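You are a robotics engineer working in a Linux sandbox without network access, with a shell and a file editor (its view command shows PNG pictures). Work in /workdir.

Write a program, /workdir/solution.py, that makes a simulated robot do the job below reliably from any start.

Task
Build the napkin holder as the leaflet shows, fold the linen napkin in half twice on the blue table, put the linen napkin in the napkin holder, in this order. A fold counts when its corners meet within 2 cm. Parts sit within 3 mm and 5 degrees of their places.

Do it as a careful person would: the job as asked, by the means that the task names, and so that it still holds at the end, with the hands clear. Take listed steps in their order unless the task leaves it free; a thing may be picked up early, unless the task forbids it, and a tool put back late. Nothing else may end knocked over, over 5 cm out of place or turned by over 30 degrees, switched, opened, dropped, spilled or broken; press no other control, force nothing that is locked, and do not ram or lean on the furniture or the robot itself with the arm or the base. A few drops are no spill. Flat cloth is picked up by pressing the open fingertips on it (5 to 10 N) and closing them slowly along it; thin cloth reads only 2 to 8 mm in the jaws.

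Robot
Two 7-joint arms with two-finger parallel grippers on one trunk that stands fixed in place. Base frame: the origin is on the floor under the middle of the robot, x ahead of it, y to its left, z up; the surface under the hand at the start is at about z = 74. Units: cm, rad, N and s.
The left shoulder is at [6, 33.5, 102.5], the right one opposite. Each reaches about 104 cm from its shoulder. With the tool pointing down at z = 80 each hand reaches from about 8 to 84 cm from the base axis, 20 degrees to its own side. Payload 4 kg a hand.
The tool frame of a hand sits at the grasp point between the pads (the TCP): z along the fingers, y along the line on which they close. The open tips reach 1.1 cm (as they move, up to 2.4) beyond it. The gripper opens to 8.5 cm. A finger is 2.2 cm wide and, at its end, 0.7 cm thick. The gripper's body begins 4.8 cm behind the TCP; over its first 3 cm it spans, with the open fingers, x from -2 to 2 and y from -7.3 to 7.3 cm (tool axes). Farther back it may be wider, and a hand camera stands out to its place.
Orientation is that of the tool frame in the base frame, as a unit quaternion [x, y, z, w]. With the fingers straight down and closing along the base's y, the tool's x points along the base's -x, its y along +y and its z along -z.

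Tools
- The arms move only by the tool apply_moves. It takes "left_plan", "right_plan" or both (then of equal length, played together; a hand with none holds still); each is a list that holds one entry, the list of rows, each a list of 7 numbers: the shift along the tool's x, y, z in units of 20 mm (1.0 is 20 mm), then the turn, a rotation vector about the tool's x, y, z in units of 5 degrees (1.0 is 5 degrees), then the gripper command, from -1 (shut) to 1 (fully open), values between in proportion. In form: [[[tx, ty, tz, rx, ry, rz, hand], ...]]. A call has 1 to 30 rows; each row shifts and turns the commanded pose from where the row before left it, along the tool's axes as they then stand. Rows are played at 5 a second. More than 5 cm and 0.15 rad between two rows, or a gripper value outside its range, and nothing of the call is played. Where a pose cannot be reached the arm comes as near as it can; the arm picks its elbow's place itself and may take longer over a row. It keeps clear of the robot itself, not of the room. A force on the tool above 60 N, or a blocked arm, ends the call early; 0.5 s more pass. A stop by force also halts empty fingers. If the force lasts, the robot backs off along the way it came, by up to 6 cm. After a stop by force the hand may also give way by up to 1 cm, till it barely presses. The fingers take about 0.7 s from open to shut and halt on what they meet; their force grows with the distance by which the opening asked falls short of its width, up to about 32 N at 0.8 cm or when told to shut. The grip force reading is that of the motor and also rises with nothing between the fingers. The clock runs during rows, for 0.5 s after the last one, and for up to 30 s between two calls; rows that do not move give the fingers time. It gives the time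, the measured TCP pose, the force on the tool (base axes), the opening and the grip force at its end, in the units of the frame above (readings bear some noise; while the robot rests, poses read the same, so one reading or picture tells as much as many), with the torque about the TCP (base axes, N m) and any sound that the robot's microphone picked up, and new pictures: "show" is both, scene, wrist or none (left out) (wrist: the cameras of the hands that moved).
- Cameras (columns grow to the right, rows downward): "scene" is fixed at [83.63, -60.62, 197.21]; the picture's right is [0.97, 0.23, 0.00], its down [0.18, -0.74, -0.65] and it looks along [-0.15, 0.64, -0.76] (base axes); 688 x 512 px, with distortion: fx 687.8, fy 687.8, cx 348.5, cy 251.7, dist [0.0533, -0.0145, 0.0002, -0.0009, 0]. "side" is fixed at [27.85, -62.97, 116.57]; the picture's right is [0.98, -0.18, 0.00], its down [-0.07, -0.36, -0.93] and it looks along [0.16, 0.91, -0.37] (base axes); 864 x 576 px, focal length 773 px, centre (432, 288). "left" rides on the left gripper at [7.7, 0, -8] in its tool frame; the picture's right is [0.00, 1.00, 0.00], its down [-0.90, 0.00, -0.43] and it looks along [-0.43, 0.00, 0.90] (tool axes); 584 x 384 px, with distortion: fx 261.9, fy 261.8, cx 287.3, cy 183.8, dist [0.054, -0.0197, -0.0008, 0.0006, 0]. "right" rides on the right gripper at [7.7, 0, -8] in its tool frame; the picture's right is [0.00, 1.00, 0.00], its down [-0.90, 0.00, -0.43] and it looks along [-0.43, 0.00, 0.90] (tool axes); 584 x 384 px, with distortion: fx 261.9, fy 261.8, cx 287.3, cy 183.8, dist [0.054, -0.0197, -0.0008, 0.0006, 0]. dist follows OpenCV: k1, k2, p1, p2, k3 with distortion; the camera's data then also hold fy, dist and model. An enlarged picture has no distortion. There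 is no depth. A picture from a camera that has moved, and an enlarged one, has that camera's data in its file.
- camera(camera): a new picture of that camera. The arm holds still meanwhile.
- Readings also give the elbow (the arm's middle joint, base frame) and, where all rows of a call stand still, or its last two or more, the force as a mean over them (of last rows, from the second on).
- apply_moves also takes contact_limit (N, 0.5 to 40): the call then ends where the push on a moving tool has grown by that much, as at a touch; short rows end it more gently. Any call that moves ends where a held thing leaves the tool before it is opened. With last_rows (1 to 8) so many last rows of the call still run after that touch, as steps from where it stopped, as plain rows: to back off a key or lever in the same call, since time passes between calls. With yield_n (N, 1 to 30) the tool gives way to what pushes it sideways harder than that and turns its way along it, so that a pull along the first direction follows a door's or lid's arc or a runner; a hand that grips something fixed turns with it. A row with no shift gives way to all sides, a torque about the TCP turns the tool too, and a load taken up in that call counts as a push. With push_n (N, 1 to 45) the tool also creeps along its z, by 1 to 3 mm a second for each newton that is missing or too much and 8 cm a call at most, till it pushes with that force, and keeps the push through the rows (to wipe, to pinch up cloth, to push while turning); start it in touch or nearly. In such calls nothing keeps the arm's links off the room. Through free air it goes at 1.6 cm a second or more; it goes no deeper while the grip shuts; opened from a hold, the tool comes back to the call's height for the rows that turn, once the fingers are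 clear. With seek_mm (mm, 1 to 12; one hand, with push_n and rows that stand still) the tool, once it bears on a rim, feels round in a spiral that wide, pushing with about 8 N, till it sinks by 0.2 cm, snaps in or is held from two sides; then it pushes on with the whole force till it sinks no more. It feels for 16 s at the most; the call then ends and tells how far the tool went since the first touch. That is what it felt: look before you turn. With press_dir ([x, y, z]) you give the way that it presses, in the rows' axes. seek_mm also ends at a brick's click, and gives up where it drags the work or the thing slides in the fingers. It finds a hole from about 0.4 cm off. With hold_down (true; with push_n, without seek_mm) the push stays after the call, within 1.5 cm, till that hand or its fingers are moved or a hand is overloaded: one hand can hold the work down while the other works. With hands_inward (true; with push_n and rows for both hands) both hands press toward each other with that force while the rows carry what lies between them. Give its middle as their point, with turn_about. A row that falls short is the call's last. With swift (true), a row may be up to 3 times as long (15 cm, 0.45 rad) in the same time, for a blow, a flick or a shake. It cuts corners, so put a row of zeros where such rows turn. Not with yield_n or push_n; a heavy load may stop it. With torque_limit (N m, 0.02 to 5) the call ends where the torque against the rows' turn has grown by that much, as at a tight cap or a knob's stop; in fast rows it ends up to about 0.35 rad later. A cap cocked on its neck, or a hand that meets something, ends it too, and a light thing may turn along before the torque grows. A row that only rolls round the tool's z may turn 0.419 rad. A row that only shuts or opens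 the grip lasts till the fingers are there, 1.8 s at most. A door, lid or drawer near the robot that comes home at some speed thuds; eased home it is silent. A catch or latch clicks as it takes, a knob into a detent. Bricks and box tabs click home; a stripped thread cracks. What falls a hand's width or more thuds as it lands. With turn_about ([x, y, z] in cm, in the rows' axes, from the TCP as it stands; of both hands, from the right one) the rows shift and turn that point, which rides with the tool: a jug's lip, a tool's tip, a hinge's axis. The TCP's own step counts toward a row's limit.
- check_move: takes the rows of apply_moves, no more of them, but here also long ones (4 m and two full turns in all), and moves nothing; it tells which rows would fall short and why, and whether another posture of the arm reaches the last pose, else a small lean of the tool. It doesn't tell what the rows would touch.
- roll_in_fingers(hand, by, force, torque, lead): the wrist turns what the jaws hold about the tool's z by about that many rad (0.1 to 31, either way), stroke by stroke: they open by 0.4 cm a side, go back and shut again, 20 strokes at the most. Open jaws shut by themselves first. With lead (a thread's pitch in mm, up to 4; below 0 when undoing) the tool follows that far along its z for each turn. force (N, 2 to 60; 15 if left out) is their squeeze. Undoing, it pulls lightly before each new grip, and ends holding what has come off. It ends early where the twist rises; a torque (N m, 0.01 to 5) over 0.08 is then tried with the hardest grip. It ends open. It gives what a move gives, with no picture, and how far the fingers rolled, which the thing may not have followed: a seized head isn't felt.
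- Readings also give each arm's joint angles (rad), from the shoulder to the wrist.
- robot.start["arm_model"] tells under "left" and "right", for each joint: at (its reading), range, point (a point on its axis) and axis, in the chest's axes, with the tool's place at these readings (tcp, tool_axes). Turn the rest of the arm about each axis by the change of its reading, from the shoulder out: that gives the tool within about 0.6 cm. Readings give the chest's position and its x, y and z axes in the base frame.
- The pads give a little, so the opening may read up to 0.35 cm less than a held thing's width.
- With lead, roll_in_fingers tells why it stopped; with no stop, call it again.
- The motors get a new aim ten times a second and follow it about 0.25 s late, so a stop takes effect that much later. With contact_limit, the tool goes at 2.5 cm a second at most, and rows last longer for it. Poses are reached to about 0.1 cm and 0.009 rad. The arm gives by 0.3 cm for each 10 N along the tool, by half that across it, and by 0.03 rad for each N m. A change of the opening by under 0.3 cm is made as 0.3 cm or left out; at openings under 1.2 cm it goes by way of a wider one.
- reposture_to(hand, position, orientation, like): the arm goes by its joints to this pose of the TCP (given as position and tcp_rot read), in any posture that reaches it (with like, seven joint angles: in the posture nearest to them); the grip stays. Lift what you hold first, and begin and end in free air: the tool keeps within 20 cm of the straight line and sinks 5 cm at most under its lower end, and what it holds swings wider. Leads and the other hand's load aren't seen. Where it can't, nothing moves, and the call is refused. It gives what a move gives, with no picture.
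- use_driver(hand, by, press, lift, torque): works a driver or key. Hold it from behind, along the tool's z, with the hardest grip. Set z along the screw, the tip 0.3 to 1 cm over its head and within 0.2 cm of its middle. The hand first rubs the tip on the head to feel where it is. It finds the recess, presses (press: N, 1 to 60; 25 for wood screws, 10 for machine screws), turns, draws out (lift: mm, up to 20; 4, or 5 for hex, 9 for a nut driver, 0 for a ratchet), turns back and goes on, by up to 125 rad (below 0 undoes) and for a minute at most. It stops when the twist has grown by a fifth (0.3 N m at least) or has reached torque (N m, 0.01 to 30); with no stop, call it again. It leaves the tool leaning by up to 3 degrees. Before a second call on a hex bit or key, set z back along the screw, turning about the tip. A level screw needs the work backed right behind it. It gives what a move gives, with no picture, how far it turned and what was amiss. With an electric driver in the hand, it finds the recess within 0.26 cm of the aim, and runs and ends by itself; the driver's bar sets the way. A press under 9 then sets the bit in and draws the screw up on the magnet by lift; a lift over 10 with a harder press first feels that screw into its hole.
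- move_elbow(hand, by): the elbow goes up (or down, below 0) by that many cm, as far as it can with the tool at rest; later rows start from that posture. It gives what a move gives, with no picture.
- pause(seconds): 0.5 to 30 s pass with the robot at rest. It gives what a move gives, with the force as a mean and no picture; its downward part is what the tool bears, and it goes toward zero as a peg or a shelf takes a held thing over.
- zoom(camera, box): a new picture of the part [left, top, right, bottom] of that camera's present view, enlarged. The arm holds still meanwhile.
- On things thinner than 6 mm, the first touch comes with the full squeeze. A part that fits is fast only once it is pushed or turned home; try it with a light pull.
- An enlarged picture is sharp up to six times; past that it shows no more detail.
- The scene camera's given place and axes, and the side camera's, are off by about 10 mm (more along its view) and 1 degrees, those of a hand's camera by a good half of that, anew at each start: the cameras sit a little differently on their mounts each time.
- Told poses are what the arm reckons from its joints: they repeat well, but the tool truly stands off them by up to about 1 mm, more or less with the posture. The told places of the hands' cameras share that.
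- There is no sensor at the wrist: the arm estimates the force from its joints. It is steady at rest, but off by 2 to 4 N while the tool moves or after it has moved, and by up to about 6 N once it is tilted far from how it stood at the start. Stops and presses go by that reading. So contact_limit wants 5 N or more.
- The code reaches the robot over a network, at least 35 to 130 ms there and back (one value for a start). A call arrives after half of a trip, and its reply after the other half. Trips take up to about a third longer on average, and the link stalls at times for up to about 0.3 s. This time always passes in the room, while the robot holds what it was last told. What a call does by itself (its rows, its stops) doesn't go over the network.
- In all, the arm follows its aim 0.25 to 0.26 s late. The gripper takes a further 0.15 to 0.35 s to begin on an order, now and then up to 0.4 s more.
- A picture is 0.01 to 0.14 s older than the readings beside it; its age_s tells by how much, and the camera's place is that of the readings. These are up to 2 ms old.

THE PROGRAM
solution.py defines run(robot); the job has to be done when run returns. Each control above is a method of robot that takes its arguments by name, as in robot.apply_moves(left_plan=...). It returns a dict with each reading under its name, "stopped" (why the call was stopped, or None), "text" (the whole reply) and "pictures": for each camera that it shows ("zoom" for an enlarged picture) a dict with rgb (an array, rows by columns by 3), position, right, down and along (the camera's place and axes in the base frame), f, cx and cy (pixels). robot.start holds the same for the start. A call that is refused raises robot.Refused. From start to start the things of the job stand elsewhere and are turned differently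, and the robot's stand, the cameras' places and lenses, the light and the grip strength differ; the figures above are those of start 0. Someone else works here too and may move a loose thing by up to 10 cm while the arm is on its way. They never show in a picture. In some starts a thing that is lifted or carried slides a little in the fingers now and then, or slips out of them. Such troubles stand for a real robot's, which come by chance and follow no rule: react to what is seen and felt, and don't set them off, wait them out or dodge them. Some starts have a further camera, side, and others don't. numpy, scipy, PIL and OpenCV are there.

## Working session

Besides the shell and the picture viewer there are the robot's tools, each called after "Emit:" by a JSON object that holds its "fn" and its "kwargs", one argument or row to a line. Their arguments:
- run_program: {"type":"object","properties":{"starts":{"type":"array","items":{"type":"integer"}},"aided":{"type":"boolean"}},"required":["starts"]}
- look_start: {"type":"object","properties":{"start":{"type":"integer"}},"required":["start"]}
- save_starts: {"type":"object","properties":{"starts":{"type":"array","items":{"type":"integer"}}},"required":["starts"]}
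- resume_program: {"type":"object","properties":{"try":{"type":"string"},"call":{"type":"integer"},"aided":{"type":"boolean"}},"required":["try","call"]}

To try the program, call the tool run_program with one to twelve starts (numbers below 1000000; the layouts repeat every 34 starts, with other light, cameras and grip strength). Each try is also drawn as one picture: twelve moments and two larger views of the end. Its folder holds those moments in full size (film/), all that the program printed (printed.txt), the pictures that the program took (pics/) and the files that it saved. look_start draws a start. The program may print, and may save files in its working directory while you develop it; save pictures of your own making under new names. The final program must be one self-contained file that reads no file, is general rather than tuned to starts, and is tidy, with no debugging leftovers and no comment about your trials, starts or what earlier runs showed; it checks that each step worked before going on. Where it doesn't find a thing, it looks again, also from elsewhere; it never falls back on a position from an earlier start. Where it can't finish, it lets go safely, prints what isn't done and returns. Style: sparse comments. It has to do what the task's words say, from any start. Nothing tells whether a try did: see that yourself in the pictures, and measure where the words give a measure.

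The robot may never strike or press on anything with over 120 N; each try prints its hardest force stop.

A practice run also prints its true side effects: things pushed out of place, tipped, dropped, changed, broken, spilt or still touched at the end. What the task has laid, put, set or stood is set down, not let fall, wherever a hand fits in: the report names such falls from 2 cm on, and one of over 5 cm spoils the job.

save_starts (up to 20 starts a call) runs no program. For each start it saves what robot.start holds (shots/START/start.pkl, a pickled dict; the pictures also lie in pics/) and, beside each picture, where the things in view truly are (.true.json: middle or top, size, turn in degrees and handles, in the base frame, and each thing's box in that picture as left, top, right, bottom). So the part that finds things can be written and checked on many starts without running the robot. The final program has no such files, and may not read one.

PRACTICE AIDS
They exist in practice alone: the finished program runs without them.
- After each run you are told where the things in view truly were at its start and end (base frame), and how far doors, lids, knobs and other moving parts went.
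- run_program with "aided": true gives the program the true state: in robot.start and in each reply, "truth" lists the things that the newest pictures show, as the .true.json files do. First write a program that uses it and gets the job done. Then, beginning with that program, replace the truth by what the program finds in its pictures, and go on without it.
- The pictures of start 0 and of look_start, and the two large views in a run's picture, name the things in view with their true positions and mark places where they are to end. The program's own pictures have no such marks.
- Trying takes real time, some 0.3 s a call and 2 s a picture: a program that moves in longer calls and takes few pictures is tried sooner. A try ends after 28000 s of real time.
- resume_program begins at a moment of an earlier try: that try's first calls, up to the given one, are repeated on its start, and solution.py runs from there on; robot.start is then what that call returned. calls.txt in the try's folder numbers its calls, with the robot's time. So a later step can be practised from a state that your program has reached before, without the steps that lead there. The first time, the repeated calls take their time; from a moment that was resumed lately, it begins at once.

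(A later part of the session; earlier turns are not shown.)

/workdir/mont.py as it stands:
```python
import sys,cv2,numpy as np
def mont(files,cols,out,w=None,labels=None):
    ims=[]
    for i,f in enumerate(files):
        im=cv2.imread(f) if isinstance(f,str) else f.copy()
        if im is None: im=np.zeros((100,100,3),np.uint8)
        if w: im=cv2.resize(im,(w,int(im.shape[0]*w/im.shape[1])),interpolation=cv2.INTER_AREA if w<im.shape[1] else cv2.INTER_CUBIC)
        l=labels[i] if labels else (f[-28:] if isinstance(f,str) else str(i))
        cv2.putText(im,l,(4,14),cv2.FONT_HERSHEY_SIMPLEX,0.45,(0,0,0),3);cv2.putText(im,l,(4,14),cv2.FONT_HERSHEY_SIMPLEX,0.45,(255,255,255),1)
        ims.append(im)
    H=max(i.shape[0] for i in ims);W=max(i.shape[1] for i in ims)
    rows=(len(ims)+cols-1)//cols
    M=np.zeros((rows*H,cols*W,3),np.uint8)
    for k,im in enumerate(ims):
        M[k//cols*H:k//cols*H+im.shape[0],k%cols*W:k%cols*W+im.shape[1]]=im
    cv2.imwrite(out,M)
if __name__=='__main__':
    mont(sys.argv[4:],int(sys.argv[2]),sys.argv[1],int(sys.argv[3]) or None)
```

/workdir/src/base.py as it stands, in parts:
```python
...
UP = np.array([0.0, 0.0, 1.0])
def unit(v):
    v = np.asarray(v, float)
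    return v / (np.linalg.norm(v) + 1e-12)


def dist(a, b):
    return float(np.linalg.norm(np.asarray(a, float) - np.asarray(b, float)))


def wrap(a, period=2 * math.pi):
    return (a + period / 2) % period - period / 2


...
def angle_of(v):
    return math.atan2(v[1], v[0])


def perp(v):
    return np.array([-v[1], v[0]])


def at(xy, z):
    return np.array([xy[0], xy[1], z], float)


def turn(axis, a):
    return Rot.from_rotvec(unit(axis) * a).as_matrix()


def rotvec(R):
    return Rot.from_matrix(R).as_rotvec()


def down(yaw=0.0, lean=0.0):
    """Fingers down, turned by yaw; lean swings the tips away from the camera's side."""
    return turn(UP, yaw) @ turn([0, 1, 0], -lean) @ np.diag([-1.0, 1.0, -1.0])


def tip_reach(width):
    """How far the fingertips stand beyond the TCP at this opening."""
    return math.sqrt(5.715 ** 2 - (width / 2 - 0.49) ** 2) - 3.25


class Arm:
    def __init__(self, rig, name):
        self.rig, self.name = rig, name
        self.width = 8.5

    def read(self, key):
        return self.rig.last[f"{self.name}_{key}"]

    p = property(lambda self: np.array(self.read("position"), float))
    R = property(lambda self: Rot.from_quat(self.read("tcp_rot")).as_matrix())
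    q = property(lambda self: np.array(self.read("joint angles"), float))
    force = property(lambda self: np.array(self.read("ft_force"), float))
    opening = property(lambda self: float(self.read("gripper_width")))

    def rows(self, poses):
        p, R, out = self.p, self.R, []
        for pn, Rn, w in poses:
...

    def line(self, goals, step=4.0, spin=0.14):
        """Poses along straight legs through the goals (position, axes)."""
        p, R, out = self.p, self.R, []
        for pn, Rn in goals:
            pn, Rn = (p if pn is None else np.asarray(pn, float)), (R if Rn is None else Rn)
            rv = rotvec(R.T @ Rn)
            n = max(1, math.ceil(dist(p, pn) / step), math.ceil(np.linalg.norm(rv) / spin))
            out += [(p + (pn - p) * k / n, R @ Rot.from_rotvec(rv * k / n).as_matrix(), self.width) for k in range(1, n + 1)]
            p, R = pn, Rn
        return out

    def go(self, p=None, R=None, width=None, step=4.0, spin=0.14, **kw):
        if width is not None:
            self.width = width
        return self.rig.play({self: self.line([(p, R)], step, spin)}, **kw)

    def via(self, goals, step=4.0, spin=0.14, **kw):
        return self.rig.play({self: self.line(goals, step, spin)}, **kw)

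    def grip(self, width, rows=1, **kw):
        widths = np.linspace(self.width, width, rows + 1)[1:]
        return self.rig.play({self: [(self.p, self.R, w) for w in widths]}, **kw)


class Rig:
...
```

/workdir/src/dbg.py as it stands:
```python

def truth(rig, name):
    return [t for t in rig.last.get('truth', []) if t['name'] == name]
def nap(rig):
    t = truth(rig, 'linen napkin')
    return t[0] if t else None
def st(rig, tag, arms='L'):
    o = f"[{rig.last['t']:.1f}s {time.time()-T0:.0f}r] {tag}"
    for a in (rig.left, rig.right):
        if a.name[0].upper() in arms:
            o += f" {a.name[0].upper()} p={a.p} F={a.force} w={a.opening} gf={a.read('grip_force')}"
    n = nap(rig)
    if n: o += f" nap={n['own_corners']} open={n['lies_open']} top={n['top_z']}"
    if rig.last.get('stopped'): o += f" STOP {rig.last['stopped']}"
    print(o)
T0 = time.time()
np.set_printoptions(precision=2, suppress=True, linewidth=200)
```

View /workdir/v/a.jpg

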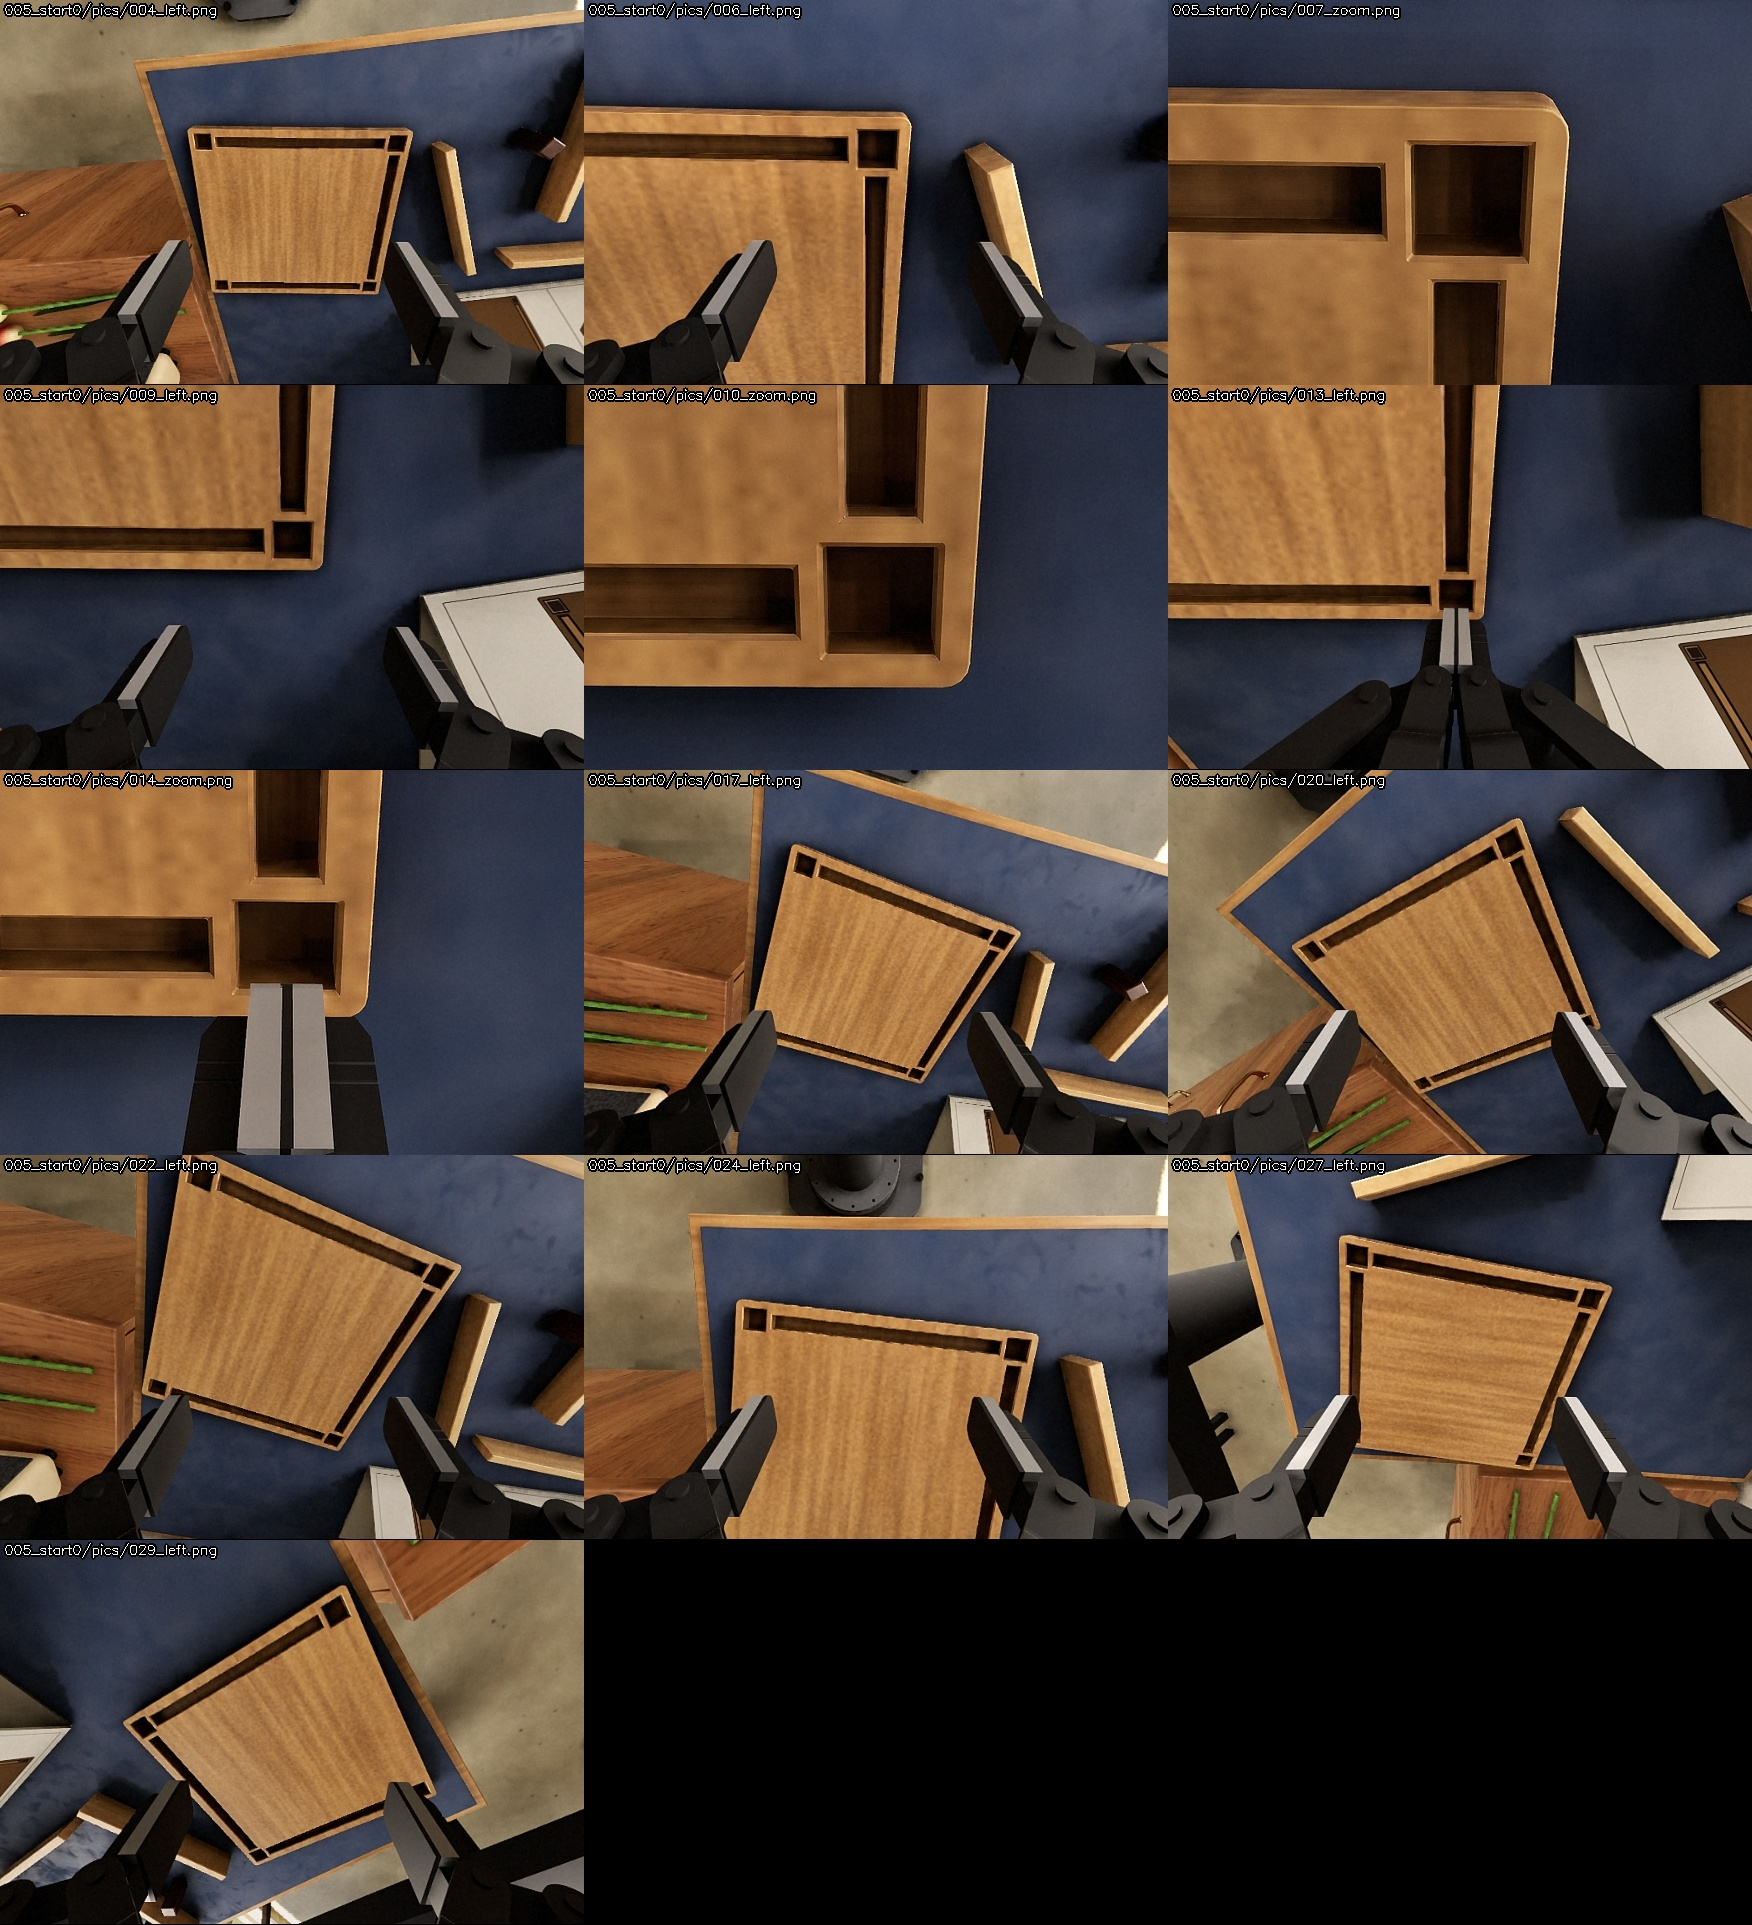

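```bash
cd /workdir; cat > src/vision.py <<'E'


TABLE = 74.0
BASE_HALF, BASE_TOP, SOCKET, RIM = 13.9, TABLE + 1.8, 11.9, 0.1
SLAT, POST = np.array([21.2, 1.2, 3.6]), np.array([2.0, 2.0, 4.8])


class View:
    """One picture with its camera; fix is the camera's mounting error (shift, turn) in its own axes."""

    def __init__(self, pic, fix=None, opening=None):
        self.rgb = np.asarray(pic["rgb"])
        self.told = np.array(pic["position"], float), Rot.from_matrix(np.array([pic[k] for k in ("right", "down", "along")], float).T).as_matrix()
        self.K = np.array([[pic["f"], 0, pic["cx"] - 0.5], [0, pic.get("fy", pic["f"]), pic["cy"] - 0.5], [0, 0, 1]])
        self.lens = np.array(pic.get("dist", np.zeros(5)), float)
        self.mount(np.zeros(6) if fix is None else fix)
        img = cv2.GaussianBlur(self.rgb.astype(np.float32), (0, 0), 0.7)
        r, g, b = cv2.split(img)
        self.light = r + g + b
        self.warm = (r - b) / (r + b + 12)
        self.free = np.ones(r.shape, np.float32)
        if opening is not None:
            self.hide_hand(opening)

    def mount(self, fix):
        self.pos = self.told[0] + self.told[1] @ fix[:3]
        self.axes = self.told[1] @ Rot.from_rotvec(fix[3:]).as_matrix()

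    def pixels(self, X):
        z = np.maximum(X[..., 2], 1e-3)
        x, y = np.clip(X[..., 0] / z, -1.5, 1.5), np.clip(X[..., 1] / z, -1.5, 1.5)
        k1, k2, p1, p2, k3 = self.lens
        s = x * x + y * y
        radial = 1 + s * (k1 + s * (k2 + s * k3))
        u = x * radial + 2 * p1 * x * y + p2 * (s + 2 * x * x)
        v = y * radial + p1 * (s + 2 * y * y) + 2 * p2 * x * y
        return np.stack([u * self.K[0, 0] + self.K[0, 2], v * self.K[1, 1] + self.K[1, 2]], -1)

    def project(self, P):
        return self.pixels((np.asarray(P, float) - self.pos) @ self.axes)

    def rays(self, uv):
        n = cv2.undistortPoints(np.asarray(uv, float).reshape(-1, 1, 2), self.K, self.lens).reshape(-1, 2)
        return np.c_[n, np.ones(len(n))] @ self.axes.T

    def ground(self, uv, z):
        d = self.rays(uv)
        return self.pos + d * ((z - self.pos[2]) / np.minimum(d[:, 2], -1e-3))[:, None]

    def hide_hand(self, opening):
        """Masks the fingers and their links, which the hand's own camera always sees."""
        to_camera = np.array([[0, 1, 0], [-0.903, 0, -0.43], [-0.43, 0, 0.903]])
        y, tip = opening / 2, tip_reach(opening)
        for side in (1, -1):
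            for box in ([(1.3, y - 0.25, tip + 0.3), (1.3, y + 1.0, tip + 0.3), (1.4, y - 0.3, tip - 4), (1.4, y + 1.5, tip - 4)],
                        [(1.7, y - 0.1, tip - 3.4), (1.7, y + 2.0, tip - 3.2), (2.2, y + 3.6, tip - 4.6), (2.2, 8.0, -7.0), (2.2, 0.3, -7.5)]):
                pts = np.array([(s * a, side * b, c) for a, b, c in box for s in (1, -1)])
                uv = self.pixels((pts - [7.7, 0, -8]) @ to_camera.T)
                cv2.fillConvexPoly(self.free, cv2.convexHull(uv.astype(np.int32)), 0)
        self.free = cv2.erode(self.free, np.ones((13, 13), np.uint8))

    def sample(self, image, uv, outside=0.0):
        uv = np.asarray(uv, np.float32)
        grid = uv if uv.ndim == 3 else uv.reshape(-1, 1, 2)
        out = cv2.remap(image, grid[..., 0], grid[..., 1], cv2.INTER_LINEAR, borderValue=outside)
        return out.reshape(uv.shape[:-1] + image.shape[2:])


class Grid:
    """A level map of the table: rows run along x, columns along y."""

    def __init__(self, lo, hi, cell):
        self.lo, self.cell = np.array(lo, float), cell
        self.xy = np.stack(np.meshgrid(np.arange(lo[0], hi[0], cell), np.arange(lo[1], hi[1], cell), indexing="ij"), -1)

    def seen(self, view, image, z):
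        """The image laid on the plane z, and where the view covers it."""
        uv = view.project(np.dstack([self.xy, np.full(self.xy.shape[:2], z)]))
        return view.sample(image, uv), view.sample(view.free, uv) > 0.99

    def index(self, xy):
        return (np.asarray(xy, float)[..., :2] - self.lo) / self.cell

    def value(self, image, xy, outside=0.0):
        ij = np.moveaxis(self.index(xy), -1, 0)
        return ndimage.map_coordinates(image.astype(np.float32), ij.reshape(2, -1), order=1, cval=outside).reshape(ij.shape[1:])

    def fill(self, polygon, grow=0.0):
        mask = np.zeros(self.xy.shape[:2], np.uint8)
        cv2.fillPoly(mask, [np.round(self.index(polygon)[:, ::-1] * 16).astype(np.int32)], 1, shift=4)
        return self.grown(mask > 0, grow) if grow else mask > 0

    def depth(self, mask):
        return cv2.distanceTransform(mask.astype(np.uint8), cv2.DIST_L2, 5) * self.cell

    def grown(self, mask, by):
        return self.depth(~mask) <= by if by > 0 else self.depth(mask) > -by


def placed(points, pose):
    """Points of a thing's own frame, for the level pose (x, y, yaw)."""
    return np.asarray(points, float) @ turn(UP, pose[2]).T + [pose[0], pose[1], 0]


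def rectangle(pose, length, width):
    return placed([(a * length / 2, b * width / 2, 0) for a, b in ((1, 1), (-1, 1), (-1, -1), (1, -1))], pose)[:, :2]


def find_edges(view, image, uv, normals, span, least):
    """Seeks along each normal the strongest rise of the image; gives its place and whether it is one."""
    s = np.arange(-span - 1, span + 1.01, 0.5)
    line = uv[:, None] + s[None, :, None] * normals[:, None]
    profile = view.sample(image, line)
    rise = profile[:, 4:] - profile[:, :-4]
    k = np.clip(np.argmax(rise * (1 - 0.3 * (s[2:-2] / span) ** 2), 1), 1, rise.shape[1] - 2)
    a, b, c = (rise[np.arange(len(k)), k + d] for d in (-1, 0, 1))
    offset = s[2:-2][k] + 0.25 * np.clip((a - c) / np.minimum(a - 2 * b + c, -1e-6), -2, 2)
    found = uv + offset[:, None] * normals
    return found, (b > least) & (view.sample(view.free, line[:, [0, -1]]).min(1) > 0.99)


def base_sockets():
    """Rectangles (x, y, length, width) of the four holes and three grooves; the open side is +x."""
    holes = [(a * SOCKET, b * SOCKET, 2.15, 2.15) for a in (1, -1) for b in (1, -1)]
    return holes + [(0, SOCKET, 21.35, 1.35), (0, -SOCKET, 21.35, 1.35), (-SOCKET, 0, 1.35, 21.35)]


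def socket_edges(sockets):
    points, normals = [], []
    for x, y, lx, ly in sockets:
        for n, across, along in (((1, 0), lx, ly), ((-1, 0), lx, ly), ((0, 1), ly, lx), ((0, -1), ly, lx)):
            for t in np.linspace(-along / 2 + 0.35, along / 2 - 0.35, 3 + int(along / 1.5)):
                points.append(at(np.array([x, y]) + np.array(n) * across / 2 + perp(n) * t, BASE_TOP - RIM))
                normals.append(at(n, 0))
    return np.array(points), np.array(normals)


def image_normals(view, P, N):
    uv = view.project(P)
    t = view.project(P + 0.05 * np.cross(UP, N)) - uv
    n = np.stack([-t[:, 1], t[:, 0]], 1) / (np.linalg.norm(t, axis=1, keepdims=True) + 1e-9)
    return uv, n * np.sign(np.sum(n * (view.project(P + 0.05 * N) - uv), 1))[:, None]
E
cat > t1.py <<'E'
exec(open('src/base.py').read()+open('src/vision.py').read())
import pickle
np.set_printoptions(precision=3,suppress=True,linewidth=200)
P=pickle.load(open('runs/005_start0/views.pkl','rb'))
V=[View(p[0],None,p[3] if 'dist' in p[0] else None) for p in P]
from mont import mont
ims=[]
for v in V[:6:5]+V[1:2]:
    im=v.rgb[...,::-1].copy(); im[v.free<0.5]=im[v.free<0.5]//2+np.array([0,100,0],np.uint8); ims.append(im)
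def model(d):
    S,h,gl,gw=d
    so=[(a*S,b*S,h,h) for a in(1,-1) for b in(1,-1)]+[(0,S,gl,gw),(0,-S,gl,gw),(-S,0,gw,gl)]
    return socket_edges(so)
x=np.r_[56.6,6.3,np.radians(-96),np.zeros(6),11.9,2.15,21.4,1.35,0,0]
def pts(x):
    p,n=model(x[9:13]); p=p+[0,0,x[13]]
    return placed(p,x[:3]),n@turn(UP,x[2]).T
for span in (9,6,4,3,2,2):
    obs=[]
    Pw,N=pts(x)
    for v in V:
        v.mount(x[3:9]); uv,n=image_normals(v,Pw,N)
        z=v.K[0,0]/262
        f,ok=find_edges(v,np.sqrt(v.light),uv,n,span*z,1.5/z**0.5); obs.append((f,n,ok,z))
    def res(x,split=False):
        Pw,_=pts(x);o=[]
        for v,(f,n,ok,z) in zip(V,obs):
            v.mount(x[3:9]); o.append(np.sum((v.project(Pw[ok])-f[ok])*n[ok],1)/z)
        return o if split else np.concatenate(o+[[x[13]*1000,x[14]]]+([(x[9:13]-[11.9,2.15,21.4,1.35])*100] if span>4 else []))
    x=optimize.least_squares(res,x,loss='cauchy',f_scale=max(span/4,0.5)).x
    print(span,x,[ (len(r),round(float(np.median(abs(r))),2)) for r in res(x,True)])
Pw,N=pts(x)
for k in (0,2,4,6,9,12):
    v=V[k];v.mount(x[3:9]); im=v.rgb[...,::-1].copy()
    for u in v.project(Pw): cv2.circle(im,tuple(np.round(u*16).astype(int)),12,(0,255,0),-1,shift=4)
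    ims.append(im)
mont(ims,3,'v/a.jpg')
E
python3 t1.py
```

```text
9 [56.58   6.233 -1.68  -0.046 -0.132 -0.068  0.003 -0.003 -0.005 12.187  2.008 21.256  1.245 -0.     0.   ] [(144, 0.19), (71, 0.4), (32, 0.56), (40, 0.69), (27, 0.72), (45, 0.34), (30, 0.54), (146, 0.2), (144, 0.21), (149, 0.24), (77, 0.25), (133, 0.25), (138, 0.18)]
6 [56.58   6.232 -1.68  -0.05  -0.147 -0.084  0.002 -0.003 -0.005 12.193  2.012 21.241  1.245 -0.     0.   ] [(150, 0.17), (73, 0.33), (32, 0.56), (52, 0.53), (32, 0.36), (39, 0.2), (33, 0.5), (148, 0.16), (146, 0.2), (149, 0.23), (78, 0.29), (133, 0.15), (141, 0.18)]
4 [56.579  6.232 -1.679 -0.057 -0.155 -0.079  0.002 -0.003 -0.005 12.192  2.011 21.234  1.245 -0.     0.   ] [(151, 0.15), (73, 0.32), (32, 0.47), (52, 0.5), (32, 0.34), (43, 0.19), (33, 0.52), (149, 0.15), (145, 0.2), (153, 0.24), (78, 0.26), (133, 0.16), (142, 0.17)]
3 [56.579  6.232 -1.679 -0.064 -0.158 -0.078  0.002 -0.003 -0.006 12.192  2.011 21.232  1.247 -0.     0.   ] [(152, 0.14), (73, 0.35), (32, 0.45), (52, 0.48), (32, 0.39), (44, 0.21), (33, 0.53), (150, 0.15), (145, 0.2), (153, 0.22), (78, 0.26), (134, 0.17), (143, 0.18)]
2 [56.579  6.232 -1.679 -0.075 -0.163 -0.075  0.002 -0.003 -0.006 12.192  2.013 21.231  1.249 -0.     0.   ] [(153, 0.16), (73, 0.39), (32, 0.48), (52, 0.48), (32, 0.39), (44, 0.23), (33, 0.54), (151, 0.15), (145, 0.2), (153, 0.23), (78, 0.25), (134, 0.19), (143, 0.17)]
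2 [56.579  6.231 -1.679 -0.078 -0.164 -0.075  0.002 -0.002 -0.006 12.192  2.013 21.231  1.251 -0.     0.   ] [(153, 0.15), (73, 0.38), (32, 0.48), (52, 0.48), (32, 0.35), (44, 0.29), (33, 0.61), (151, 0.14), (145, 0.21), (153, 0.22), (78, 0.26), (134, 0.19), (143, 0.17)]
```

View /workdir/v/a.jpg

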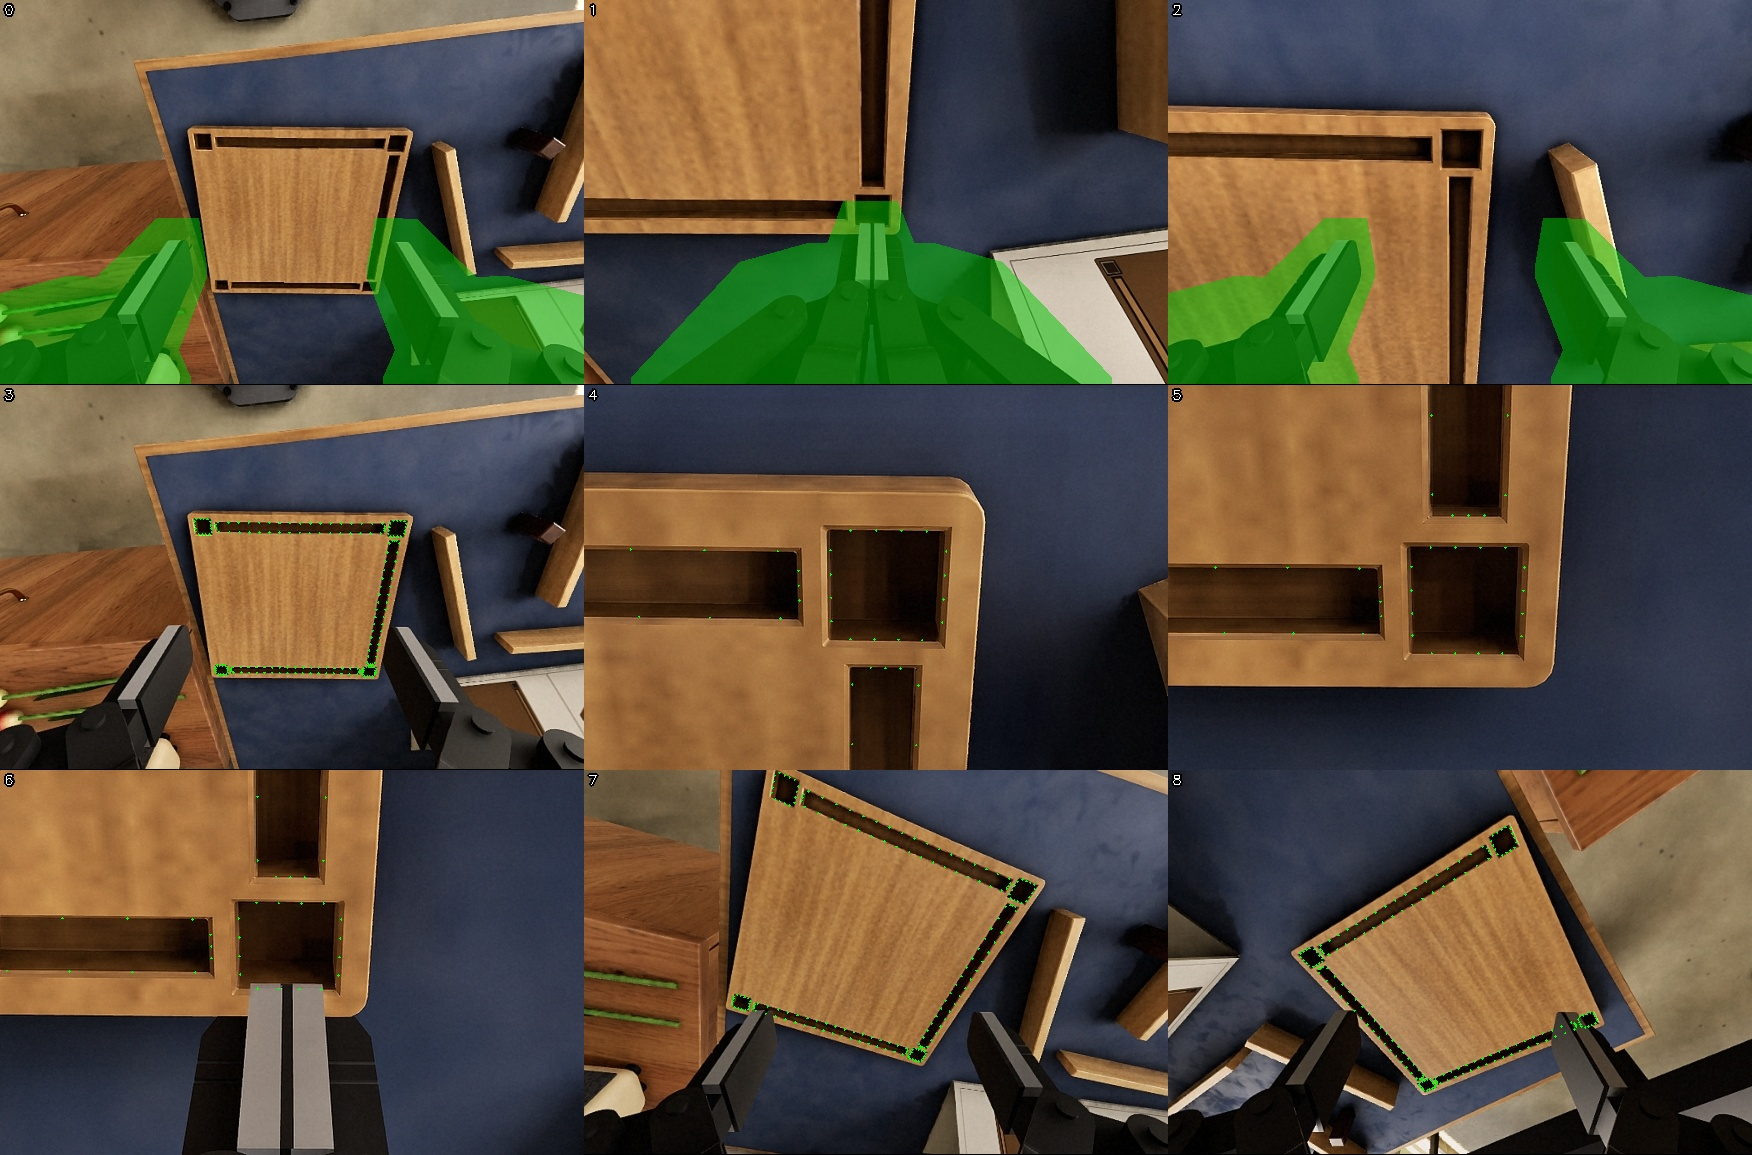

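```bash
cd /workdir; python3 - <<'E'
s=open('src/vision.py').read()
s=s.replace("TABLE + 1.8, 11.9, 0.1","TABLE + 1.8, 12.2, 0.1").replace("2.15, 2.15","2.02, 2.02").replace("21.35","21.23").replace("1.35","1.25")
open('src/vision.py','w').write(s)
s=open('src/base.py').read()
a=s.index('    def line(self'); b=s.index('    def go(self')
s=s[:a]+'''    def bearing(self, p):
        return angle_of(np.asarray(p)[:2] - self.shoulder[:2])

    def wrist_room(self, p, R):
        """How far the wrist's roll stays from its stop, which lies where the camera faces the shoulder."""
        return abs(wrap(split(R)[0] - self.bearing(p)))

    def unwound(self, p, R):
        return self.bearing(p) + (split(R)[0] - self.bearing(p)) % (2 * math.pi) - 2 * math.pi

    def line(self, goals, step=4.0, spin=0.13):
        """Poses along straight legs through the goals (position, axes), rolling the way the wrist can."""
        p, R, out = self.p, self.R, []
        yaw, tilt = split(R)
        mid = self.bearing(p) - math.pi + self.q[6] * self.roll_sign
        yaw = mid + wrap(yaw - mid)
        for pn, Rn in goals:
            pn, Rn = (p if pn is None else np.asarray(pn, float)), (R if Rn is None else Rn)
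            change, bend = self.unwound(pn, Rn) - yaw, split(Rn)[1] - tilt
            if abs(wrap(change)) < 0.05 and dist(p, pn) < 12:
                change = wrap(change)
            n = max(1, math.ceil(dist(p, pn) / step), math.ceil((abs(change) + np.linalg.norm(bend)) / spin))
            out += [(p + (pn - p) * t, down(yaw + change * t, tilt + bend * t), self.width) for t in np.arange(1, n + 1) / n]
            p, R, yaw, tilt = pn, Rn, yaw + change, tilt + bend
        return out

'''+s[b:]
s=s.replace("spin=0.14","spin=0.13")
a=s.index('def down(');b=s.index('def tip_reach')
s=s[:a]+'''def down(yaw, tilt=(0.0, 0.0)):
    """Fingers down with the camera looking along yaw; tilt (rad, level vector) swings the tips that way."""
    return Rot.from_rotvec([tilt[1], -tilt[0], 0]).as_matrix() @ turn(UP, yaw) @ np.diag([-1.0, 1.0, -1.0])


def split(R):
    """The yaw and tilt of tool axes."""
    tilt = unit(R[:2, 2]) * math.acos(np.clip(-R[2, 2], -1, 1))
    return angle_of(-(down(0, tilt) @ np.diag([-1.0, 1.0, -1.0])).T @ R[:, 0]), tilt


'''+s[b:]
s=s.replace("""        self.width = 8.5
""","""        self.width = 8.5
        self.shoulder = np.array([6.0, 33.5 if name == "left" else -33.5, 102.5])
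        self.roll_sign = -1 if name == "left" else 1
""")
open('src/base.py','w').write(s)
E
cat > exp.py <<'E'
def build_truth(rig):
    L = rig.left; Rt = rig.right
    Rt.go([30,-30,105], down(-0.6))
    B = np.array([56.58,6.23,-1.679])
    slats = truth(rig,'side slat'); posts = truth(rig,'corner post')
    S = base_sockets()
    def best(p, yaws): return min(yaws, key=lambda y: abs(wrap(y - L.bearing(p) + 1.6)))
    jobs = [(slats[0],S[4],'s'),(slats[1],S[5],'s'),(slats[2],S[6],'s')]+[(posts[k],S[k],'p') for k in range(4)]
    for t,s,kind in jobs:
        c = np.array(t['centre']); a = math.radians(t['yaw'])
        w = 1.2 if kind=='s' else 2.0; h = 3.6 if kind=='s' else 4.8; bite = 1.6 if kind=='s' else 1.5
        y = best(c, [a+k*math.pi*(1 if kind=='s' else .5) for k in range(4)])
        z = 74+h-bite+tip_reach(w)
        L.via([(at(L.p,88),None),(at(c,88),down(y))]); L.go(at(c,z+3),down(y),width=w+1.6); L.go(at(c,z),down(y),step=1.5,contact_limit=10)
        L.grip(0); st(rig,'grip')
        L.go(at(c,z+7),down(y),step=2,show='wrist')
        g = placed([s[0],s[1],0],B); a = B[2]+(math.pi/2 if s[3]>s[2] else 0)
        y = best(g, [a+k*math.pi*(1 if kind=='s' else .5) for k in range(4)]); R=down(y)
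        L.go(at(g,z+7),R); L.go(at(g,z+2.3),R,step=2); L.go(at(g,z+2.2),R,show='wrist'); st(rig,f'hover {g} z0={z:.2f} rot err {rotvec(R.T@L.R)*1000}')
        for k in range(6):
            r=L.go(at(g,z+1.5-0.2*k),R,step=0.2,contact_limit=12); st(rig,f'  down {L.p[2]-z:.2f}')
            if r or L.force[2]>15: break
        L.grip(w+1.0,show='wrist'); L.go(at(g,z+4),R); L.grip(0)
        L.go(at(g,z+1.2),R,step=0.2,contact_limit=20); st(rig,f'  press top={L.p[2]-tip_reach(0):.2f}')
        L.go(at(g,z+6),R)
        print([ (q['centre'],q['yaw'],q['tilt']) for q in truth(rig,t['name'])], truth(rig,'napkin holder')[0]['centre'])
def run(robot):
    rig = Rig(robot)
    build_truth(rig)
    rig.left.go([45,50,105],down(-0.3),width=8.5,show='both')
E
sed -i 's/    if n: o += /    if n and NAP: o += /; s/^T0 = /NAP = False\nT0 = /; s/{rig.last\[.stopped.\]}"/{rig.last['"'stopped'"'][:70]}"/' src/dbg.py
cat src/base.py src/vision.py src/dbg.py exp.py > solution.py
```

```text
(no output)
```

Emit:
{"fn": "run_program", "kwargs": {
  "starts": [0],
  "aided": true
}}

```text
start 0: the program ran to its end; ended at 212 s after 133 calls; force stops 0; side effects: none; picture: runs/006_start0/film.png
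truly, at the start (base frame, cm): napkin holder middle [56.6, 6.3, 74.9], turned -6.0 degrees; corner post middle [38.2, 51.1, 76.4], turned 84.0 degrees; corner post middle [47.1, 35.6, 76.4], turned -125.0 degrees; corner post middle [53.5, 60.1, 76.4], turned 125.0 degrees; corner post middle [42.2, 47.5, 76.4], turned -111.0 degrees; side slat middle [56.8, 28.4, 75.8], turned -163.0 degrees; side slat middle [47.7, 41.4, 75.8], turned 179.0 degrees; side slat middle [65.4, 47.4, 75.8], turned -89.0 degrees; linen napkin middle [57.0, 71.2, 76.2], its own corners [[57.9, 68.5, 74.6], [64.5, 63.5, 74.9], [65.4, 71.6, 77.6], [42.3, 77.5, 74.2]], 24% lying open; blue table top [68.5, 49.0, 74.0], turned 180.0 degrees; napkin holder top [56.6, 6.3, 75.8], turned -6.0 degrees
truly, at the end (base frame, cm): napkin holder middle [56.6, 6.3, 74.9], turned -6.0 degrees; corner post middle [67.5, -13.2, 75.1], turned -90.0 degrees; corner post middle [43.2, -4.5, 77.0], turned -96.0 degrees; corner post middle [70.1, 17.1, 77.0], turned 84.0 degrees; corner post middle [45.8, 19.7, 77.0], turned -96.0 degrees; side slat middle [68.8, 5.0, 76.7], turned -96.0 degrees; side slat middle [44.5, 7.5, 76.7], turned 84.0 degrees; side slat middle [57.9, 18.4, 76.7], turned 174.0 degrees; linen napkin middle [57.0, 71.2, 76.2], its own corners [[57.9, 68.5, 74.6], [64.5, 63.5, 74.9], [65.4, 71.6, 77.6], [42.3, 77.5, 74.2]], 24% lying open; blue table top [68.5, 49.0, 74.0], turned 180.0 degrees; napkin holder top [56.6, 6.3, 75.8], turned -6.0 degrees; leaflet middle [82.6, 46.7, 87.3], turned -85.0 degrees
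L p=[43.15 -4.59 80.64] F=[ 1.7 -5.3  2.6] w=1.99 gf=32.0
[143.1s 132r]   down 0.79 L p=[43.12 -4.64 80.53] F=[ 1.9 -6.   2. ] w=1.99 gf=31.7
[144.1s 133r]   down 0.63 L p=[43.15 -4.62 80.37] F=[ 1.3 -4.1  5.3] w=1.99 gf=32.0
[151.4s 138r]   press top=79.38 L p=[43.2  -4.64 81.82] F=[ 0.8 -0.2  3.7] w=0.0 gf=21.5 STOP stopped in row 13 (left hand): the force on the tool changed by as muc
[([67.5, -13.2, 75.1], -90.0, 107), ([43.2, -4.5, 77.0], -96.0, 0), ([53.5, 60.1, 76.4], 125.0, 0), ([42.2, 47.5, 76.4], -111.0, 0)] [56.6, 6.3, 74.9]
[160.7s 144r] grip L p=[53.49 60.03 79.74] F=[0.2 0.  0.3] w=1.99 gf=31.6
[167.5s 150r] hover [70.03 17.04  0.  ] z0=79.74 rot err [ 3.28  8.32 -0.66] L p=[69.98 17.07 81.9 ] F=[2.1 1.  0.9] w=1.99 gf=31.7
[169.0s 152r]   down 1.63 L p=[70.03 17.01 81.37] F=[2.5 1.2 4. ] w=1.99 gf=31.9
[170.0s 152r]   down 1.14 L p=[70.06 17.07 80.88] F=[2.2 0.3 1.8] w=1.99 gf=31.7
[170.8s 153r]   down 1.15 L p=[70.04 17.09 80.89] F=[1.8 1.1 1.5] w=1.99 gf=32.5
[171.8s 154r]   down 1.09 L p=[70.05 17.1  80.83] F=[1.9 1.9 3.3] w=1.99 gf=32.1
[172.9s 155r]   down 0.98 L p=[70.11 17.05 80.72] F=[0.7 2.9 7.3] w=1.99 gf=31.6
[174.1s 156r]   down 0.63 L p=[70.07 17.07 80.37] F=[3.6 0.6 5.8] w=1.99 gf=31.7
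[181.1s 161r]   press top=79.37 L p=[69.96 16.98 81.81] F=[-4.2  2.  14.9] w=0.0 gf=25.5
[([67.5, -13.2, 75.1], -90.0, 107), ([43.2, -4.5, 77.0], -96.0, 0), ([70.1, 17.1, 77.0], 84.0, 0), ([42.2, 47.5, 76.4], -111.0, 0)] [56.6, 6.3, 74.9]
[189.2s 166r] grip L p=[42.24 47.51 79.71] F=[2.3 0.8 2.1] w=1.99 gf=31.4
[195.0s 172r] hover [45.77 19.68  0.  ] z0=79.74 rot err [-1.34  1.49 -0.66] L p=[45.68 19.65 81.99] F=[ 4.1 -1.6  1.8] w=1.99 gf=31.4
[196.4s 173r]   down 1.47 L p=[45.78 19.67 81.21] F=[ 2.7 -0.8  1.5] w=1.99 gf=31.9
[197.2s 174r]   down 1.37 L p=[45.77 19.7  81.11] F=[ 2.4 -1.9  2.1] w=1.99 gf=31.6
[198.3s 175r]   down 1.02 L p=[45.8  19.68 80.76] F=[ 2.8 -0.6  2.2] w=1.99 gf=32.1
[199.1s 176r]   down 0.97 L p=[45.79 19.68 80.71] F=[ 2.  -0.3  3.4] w=1.99 gf=31.7
[200.1s 177r]   down 0.62 L p=[45.76 19.7  80.36] F=[ 4.6 -1.2  1.5] w=1.99 gf=32.0
[200.9s 178r]   down 0.59 L p=[45.76 19.68 80.33] F=[ 3.8 -0.4  2.6] w=1.99 gf=31.6
[208.1s 183r]   press top=79.35 L p=[45.8  19.67 81.79] F=[ 1.7 -1.8  2.5] w=0.0 gf=25.9 STOP stopped in row 14 (left hand): the force on the tool changed by as muc
[([67.5, -13.2, 75.1], -90.0, 107), ([43.2, -4.5, 77.0], -96.0, 0), ([70.1, 17.1, 77.0], 84.0, 0), ([45.8, 19.7, 77.0], -96.0, 0)] [56.6, 6.3, 74.9]
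```

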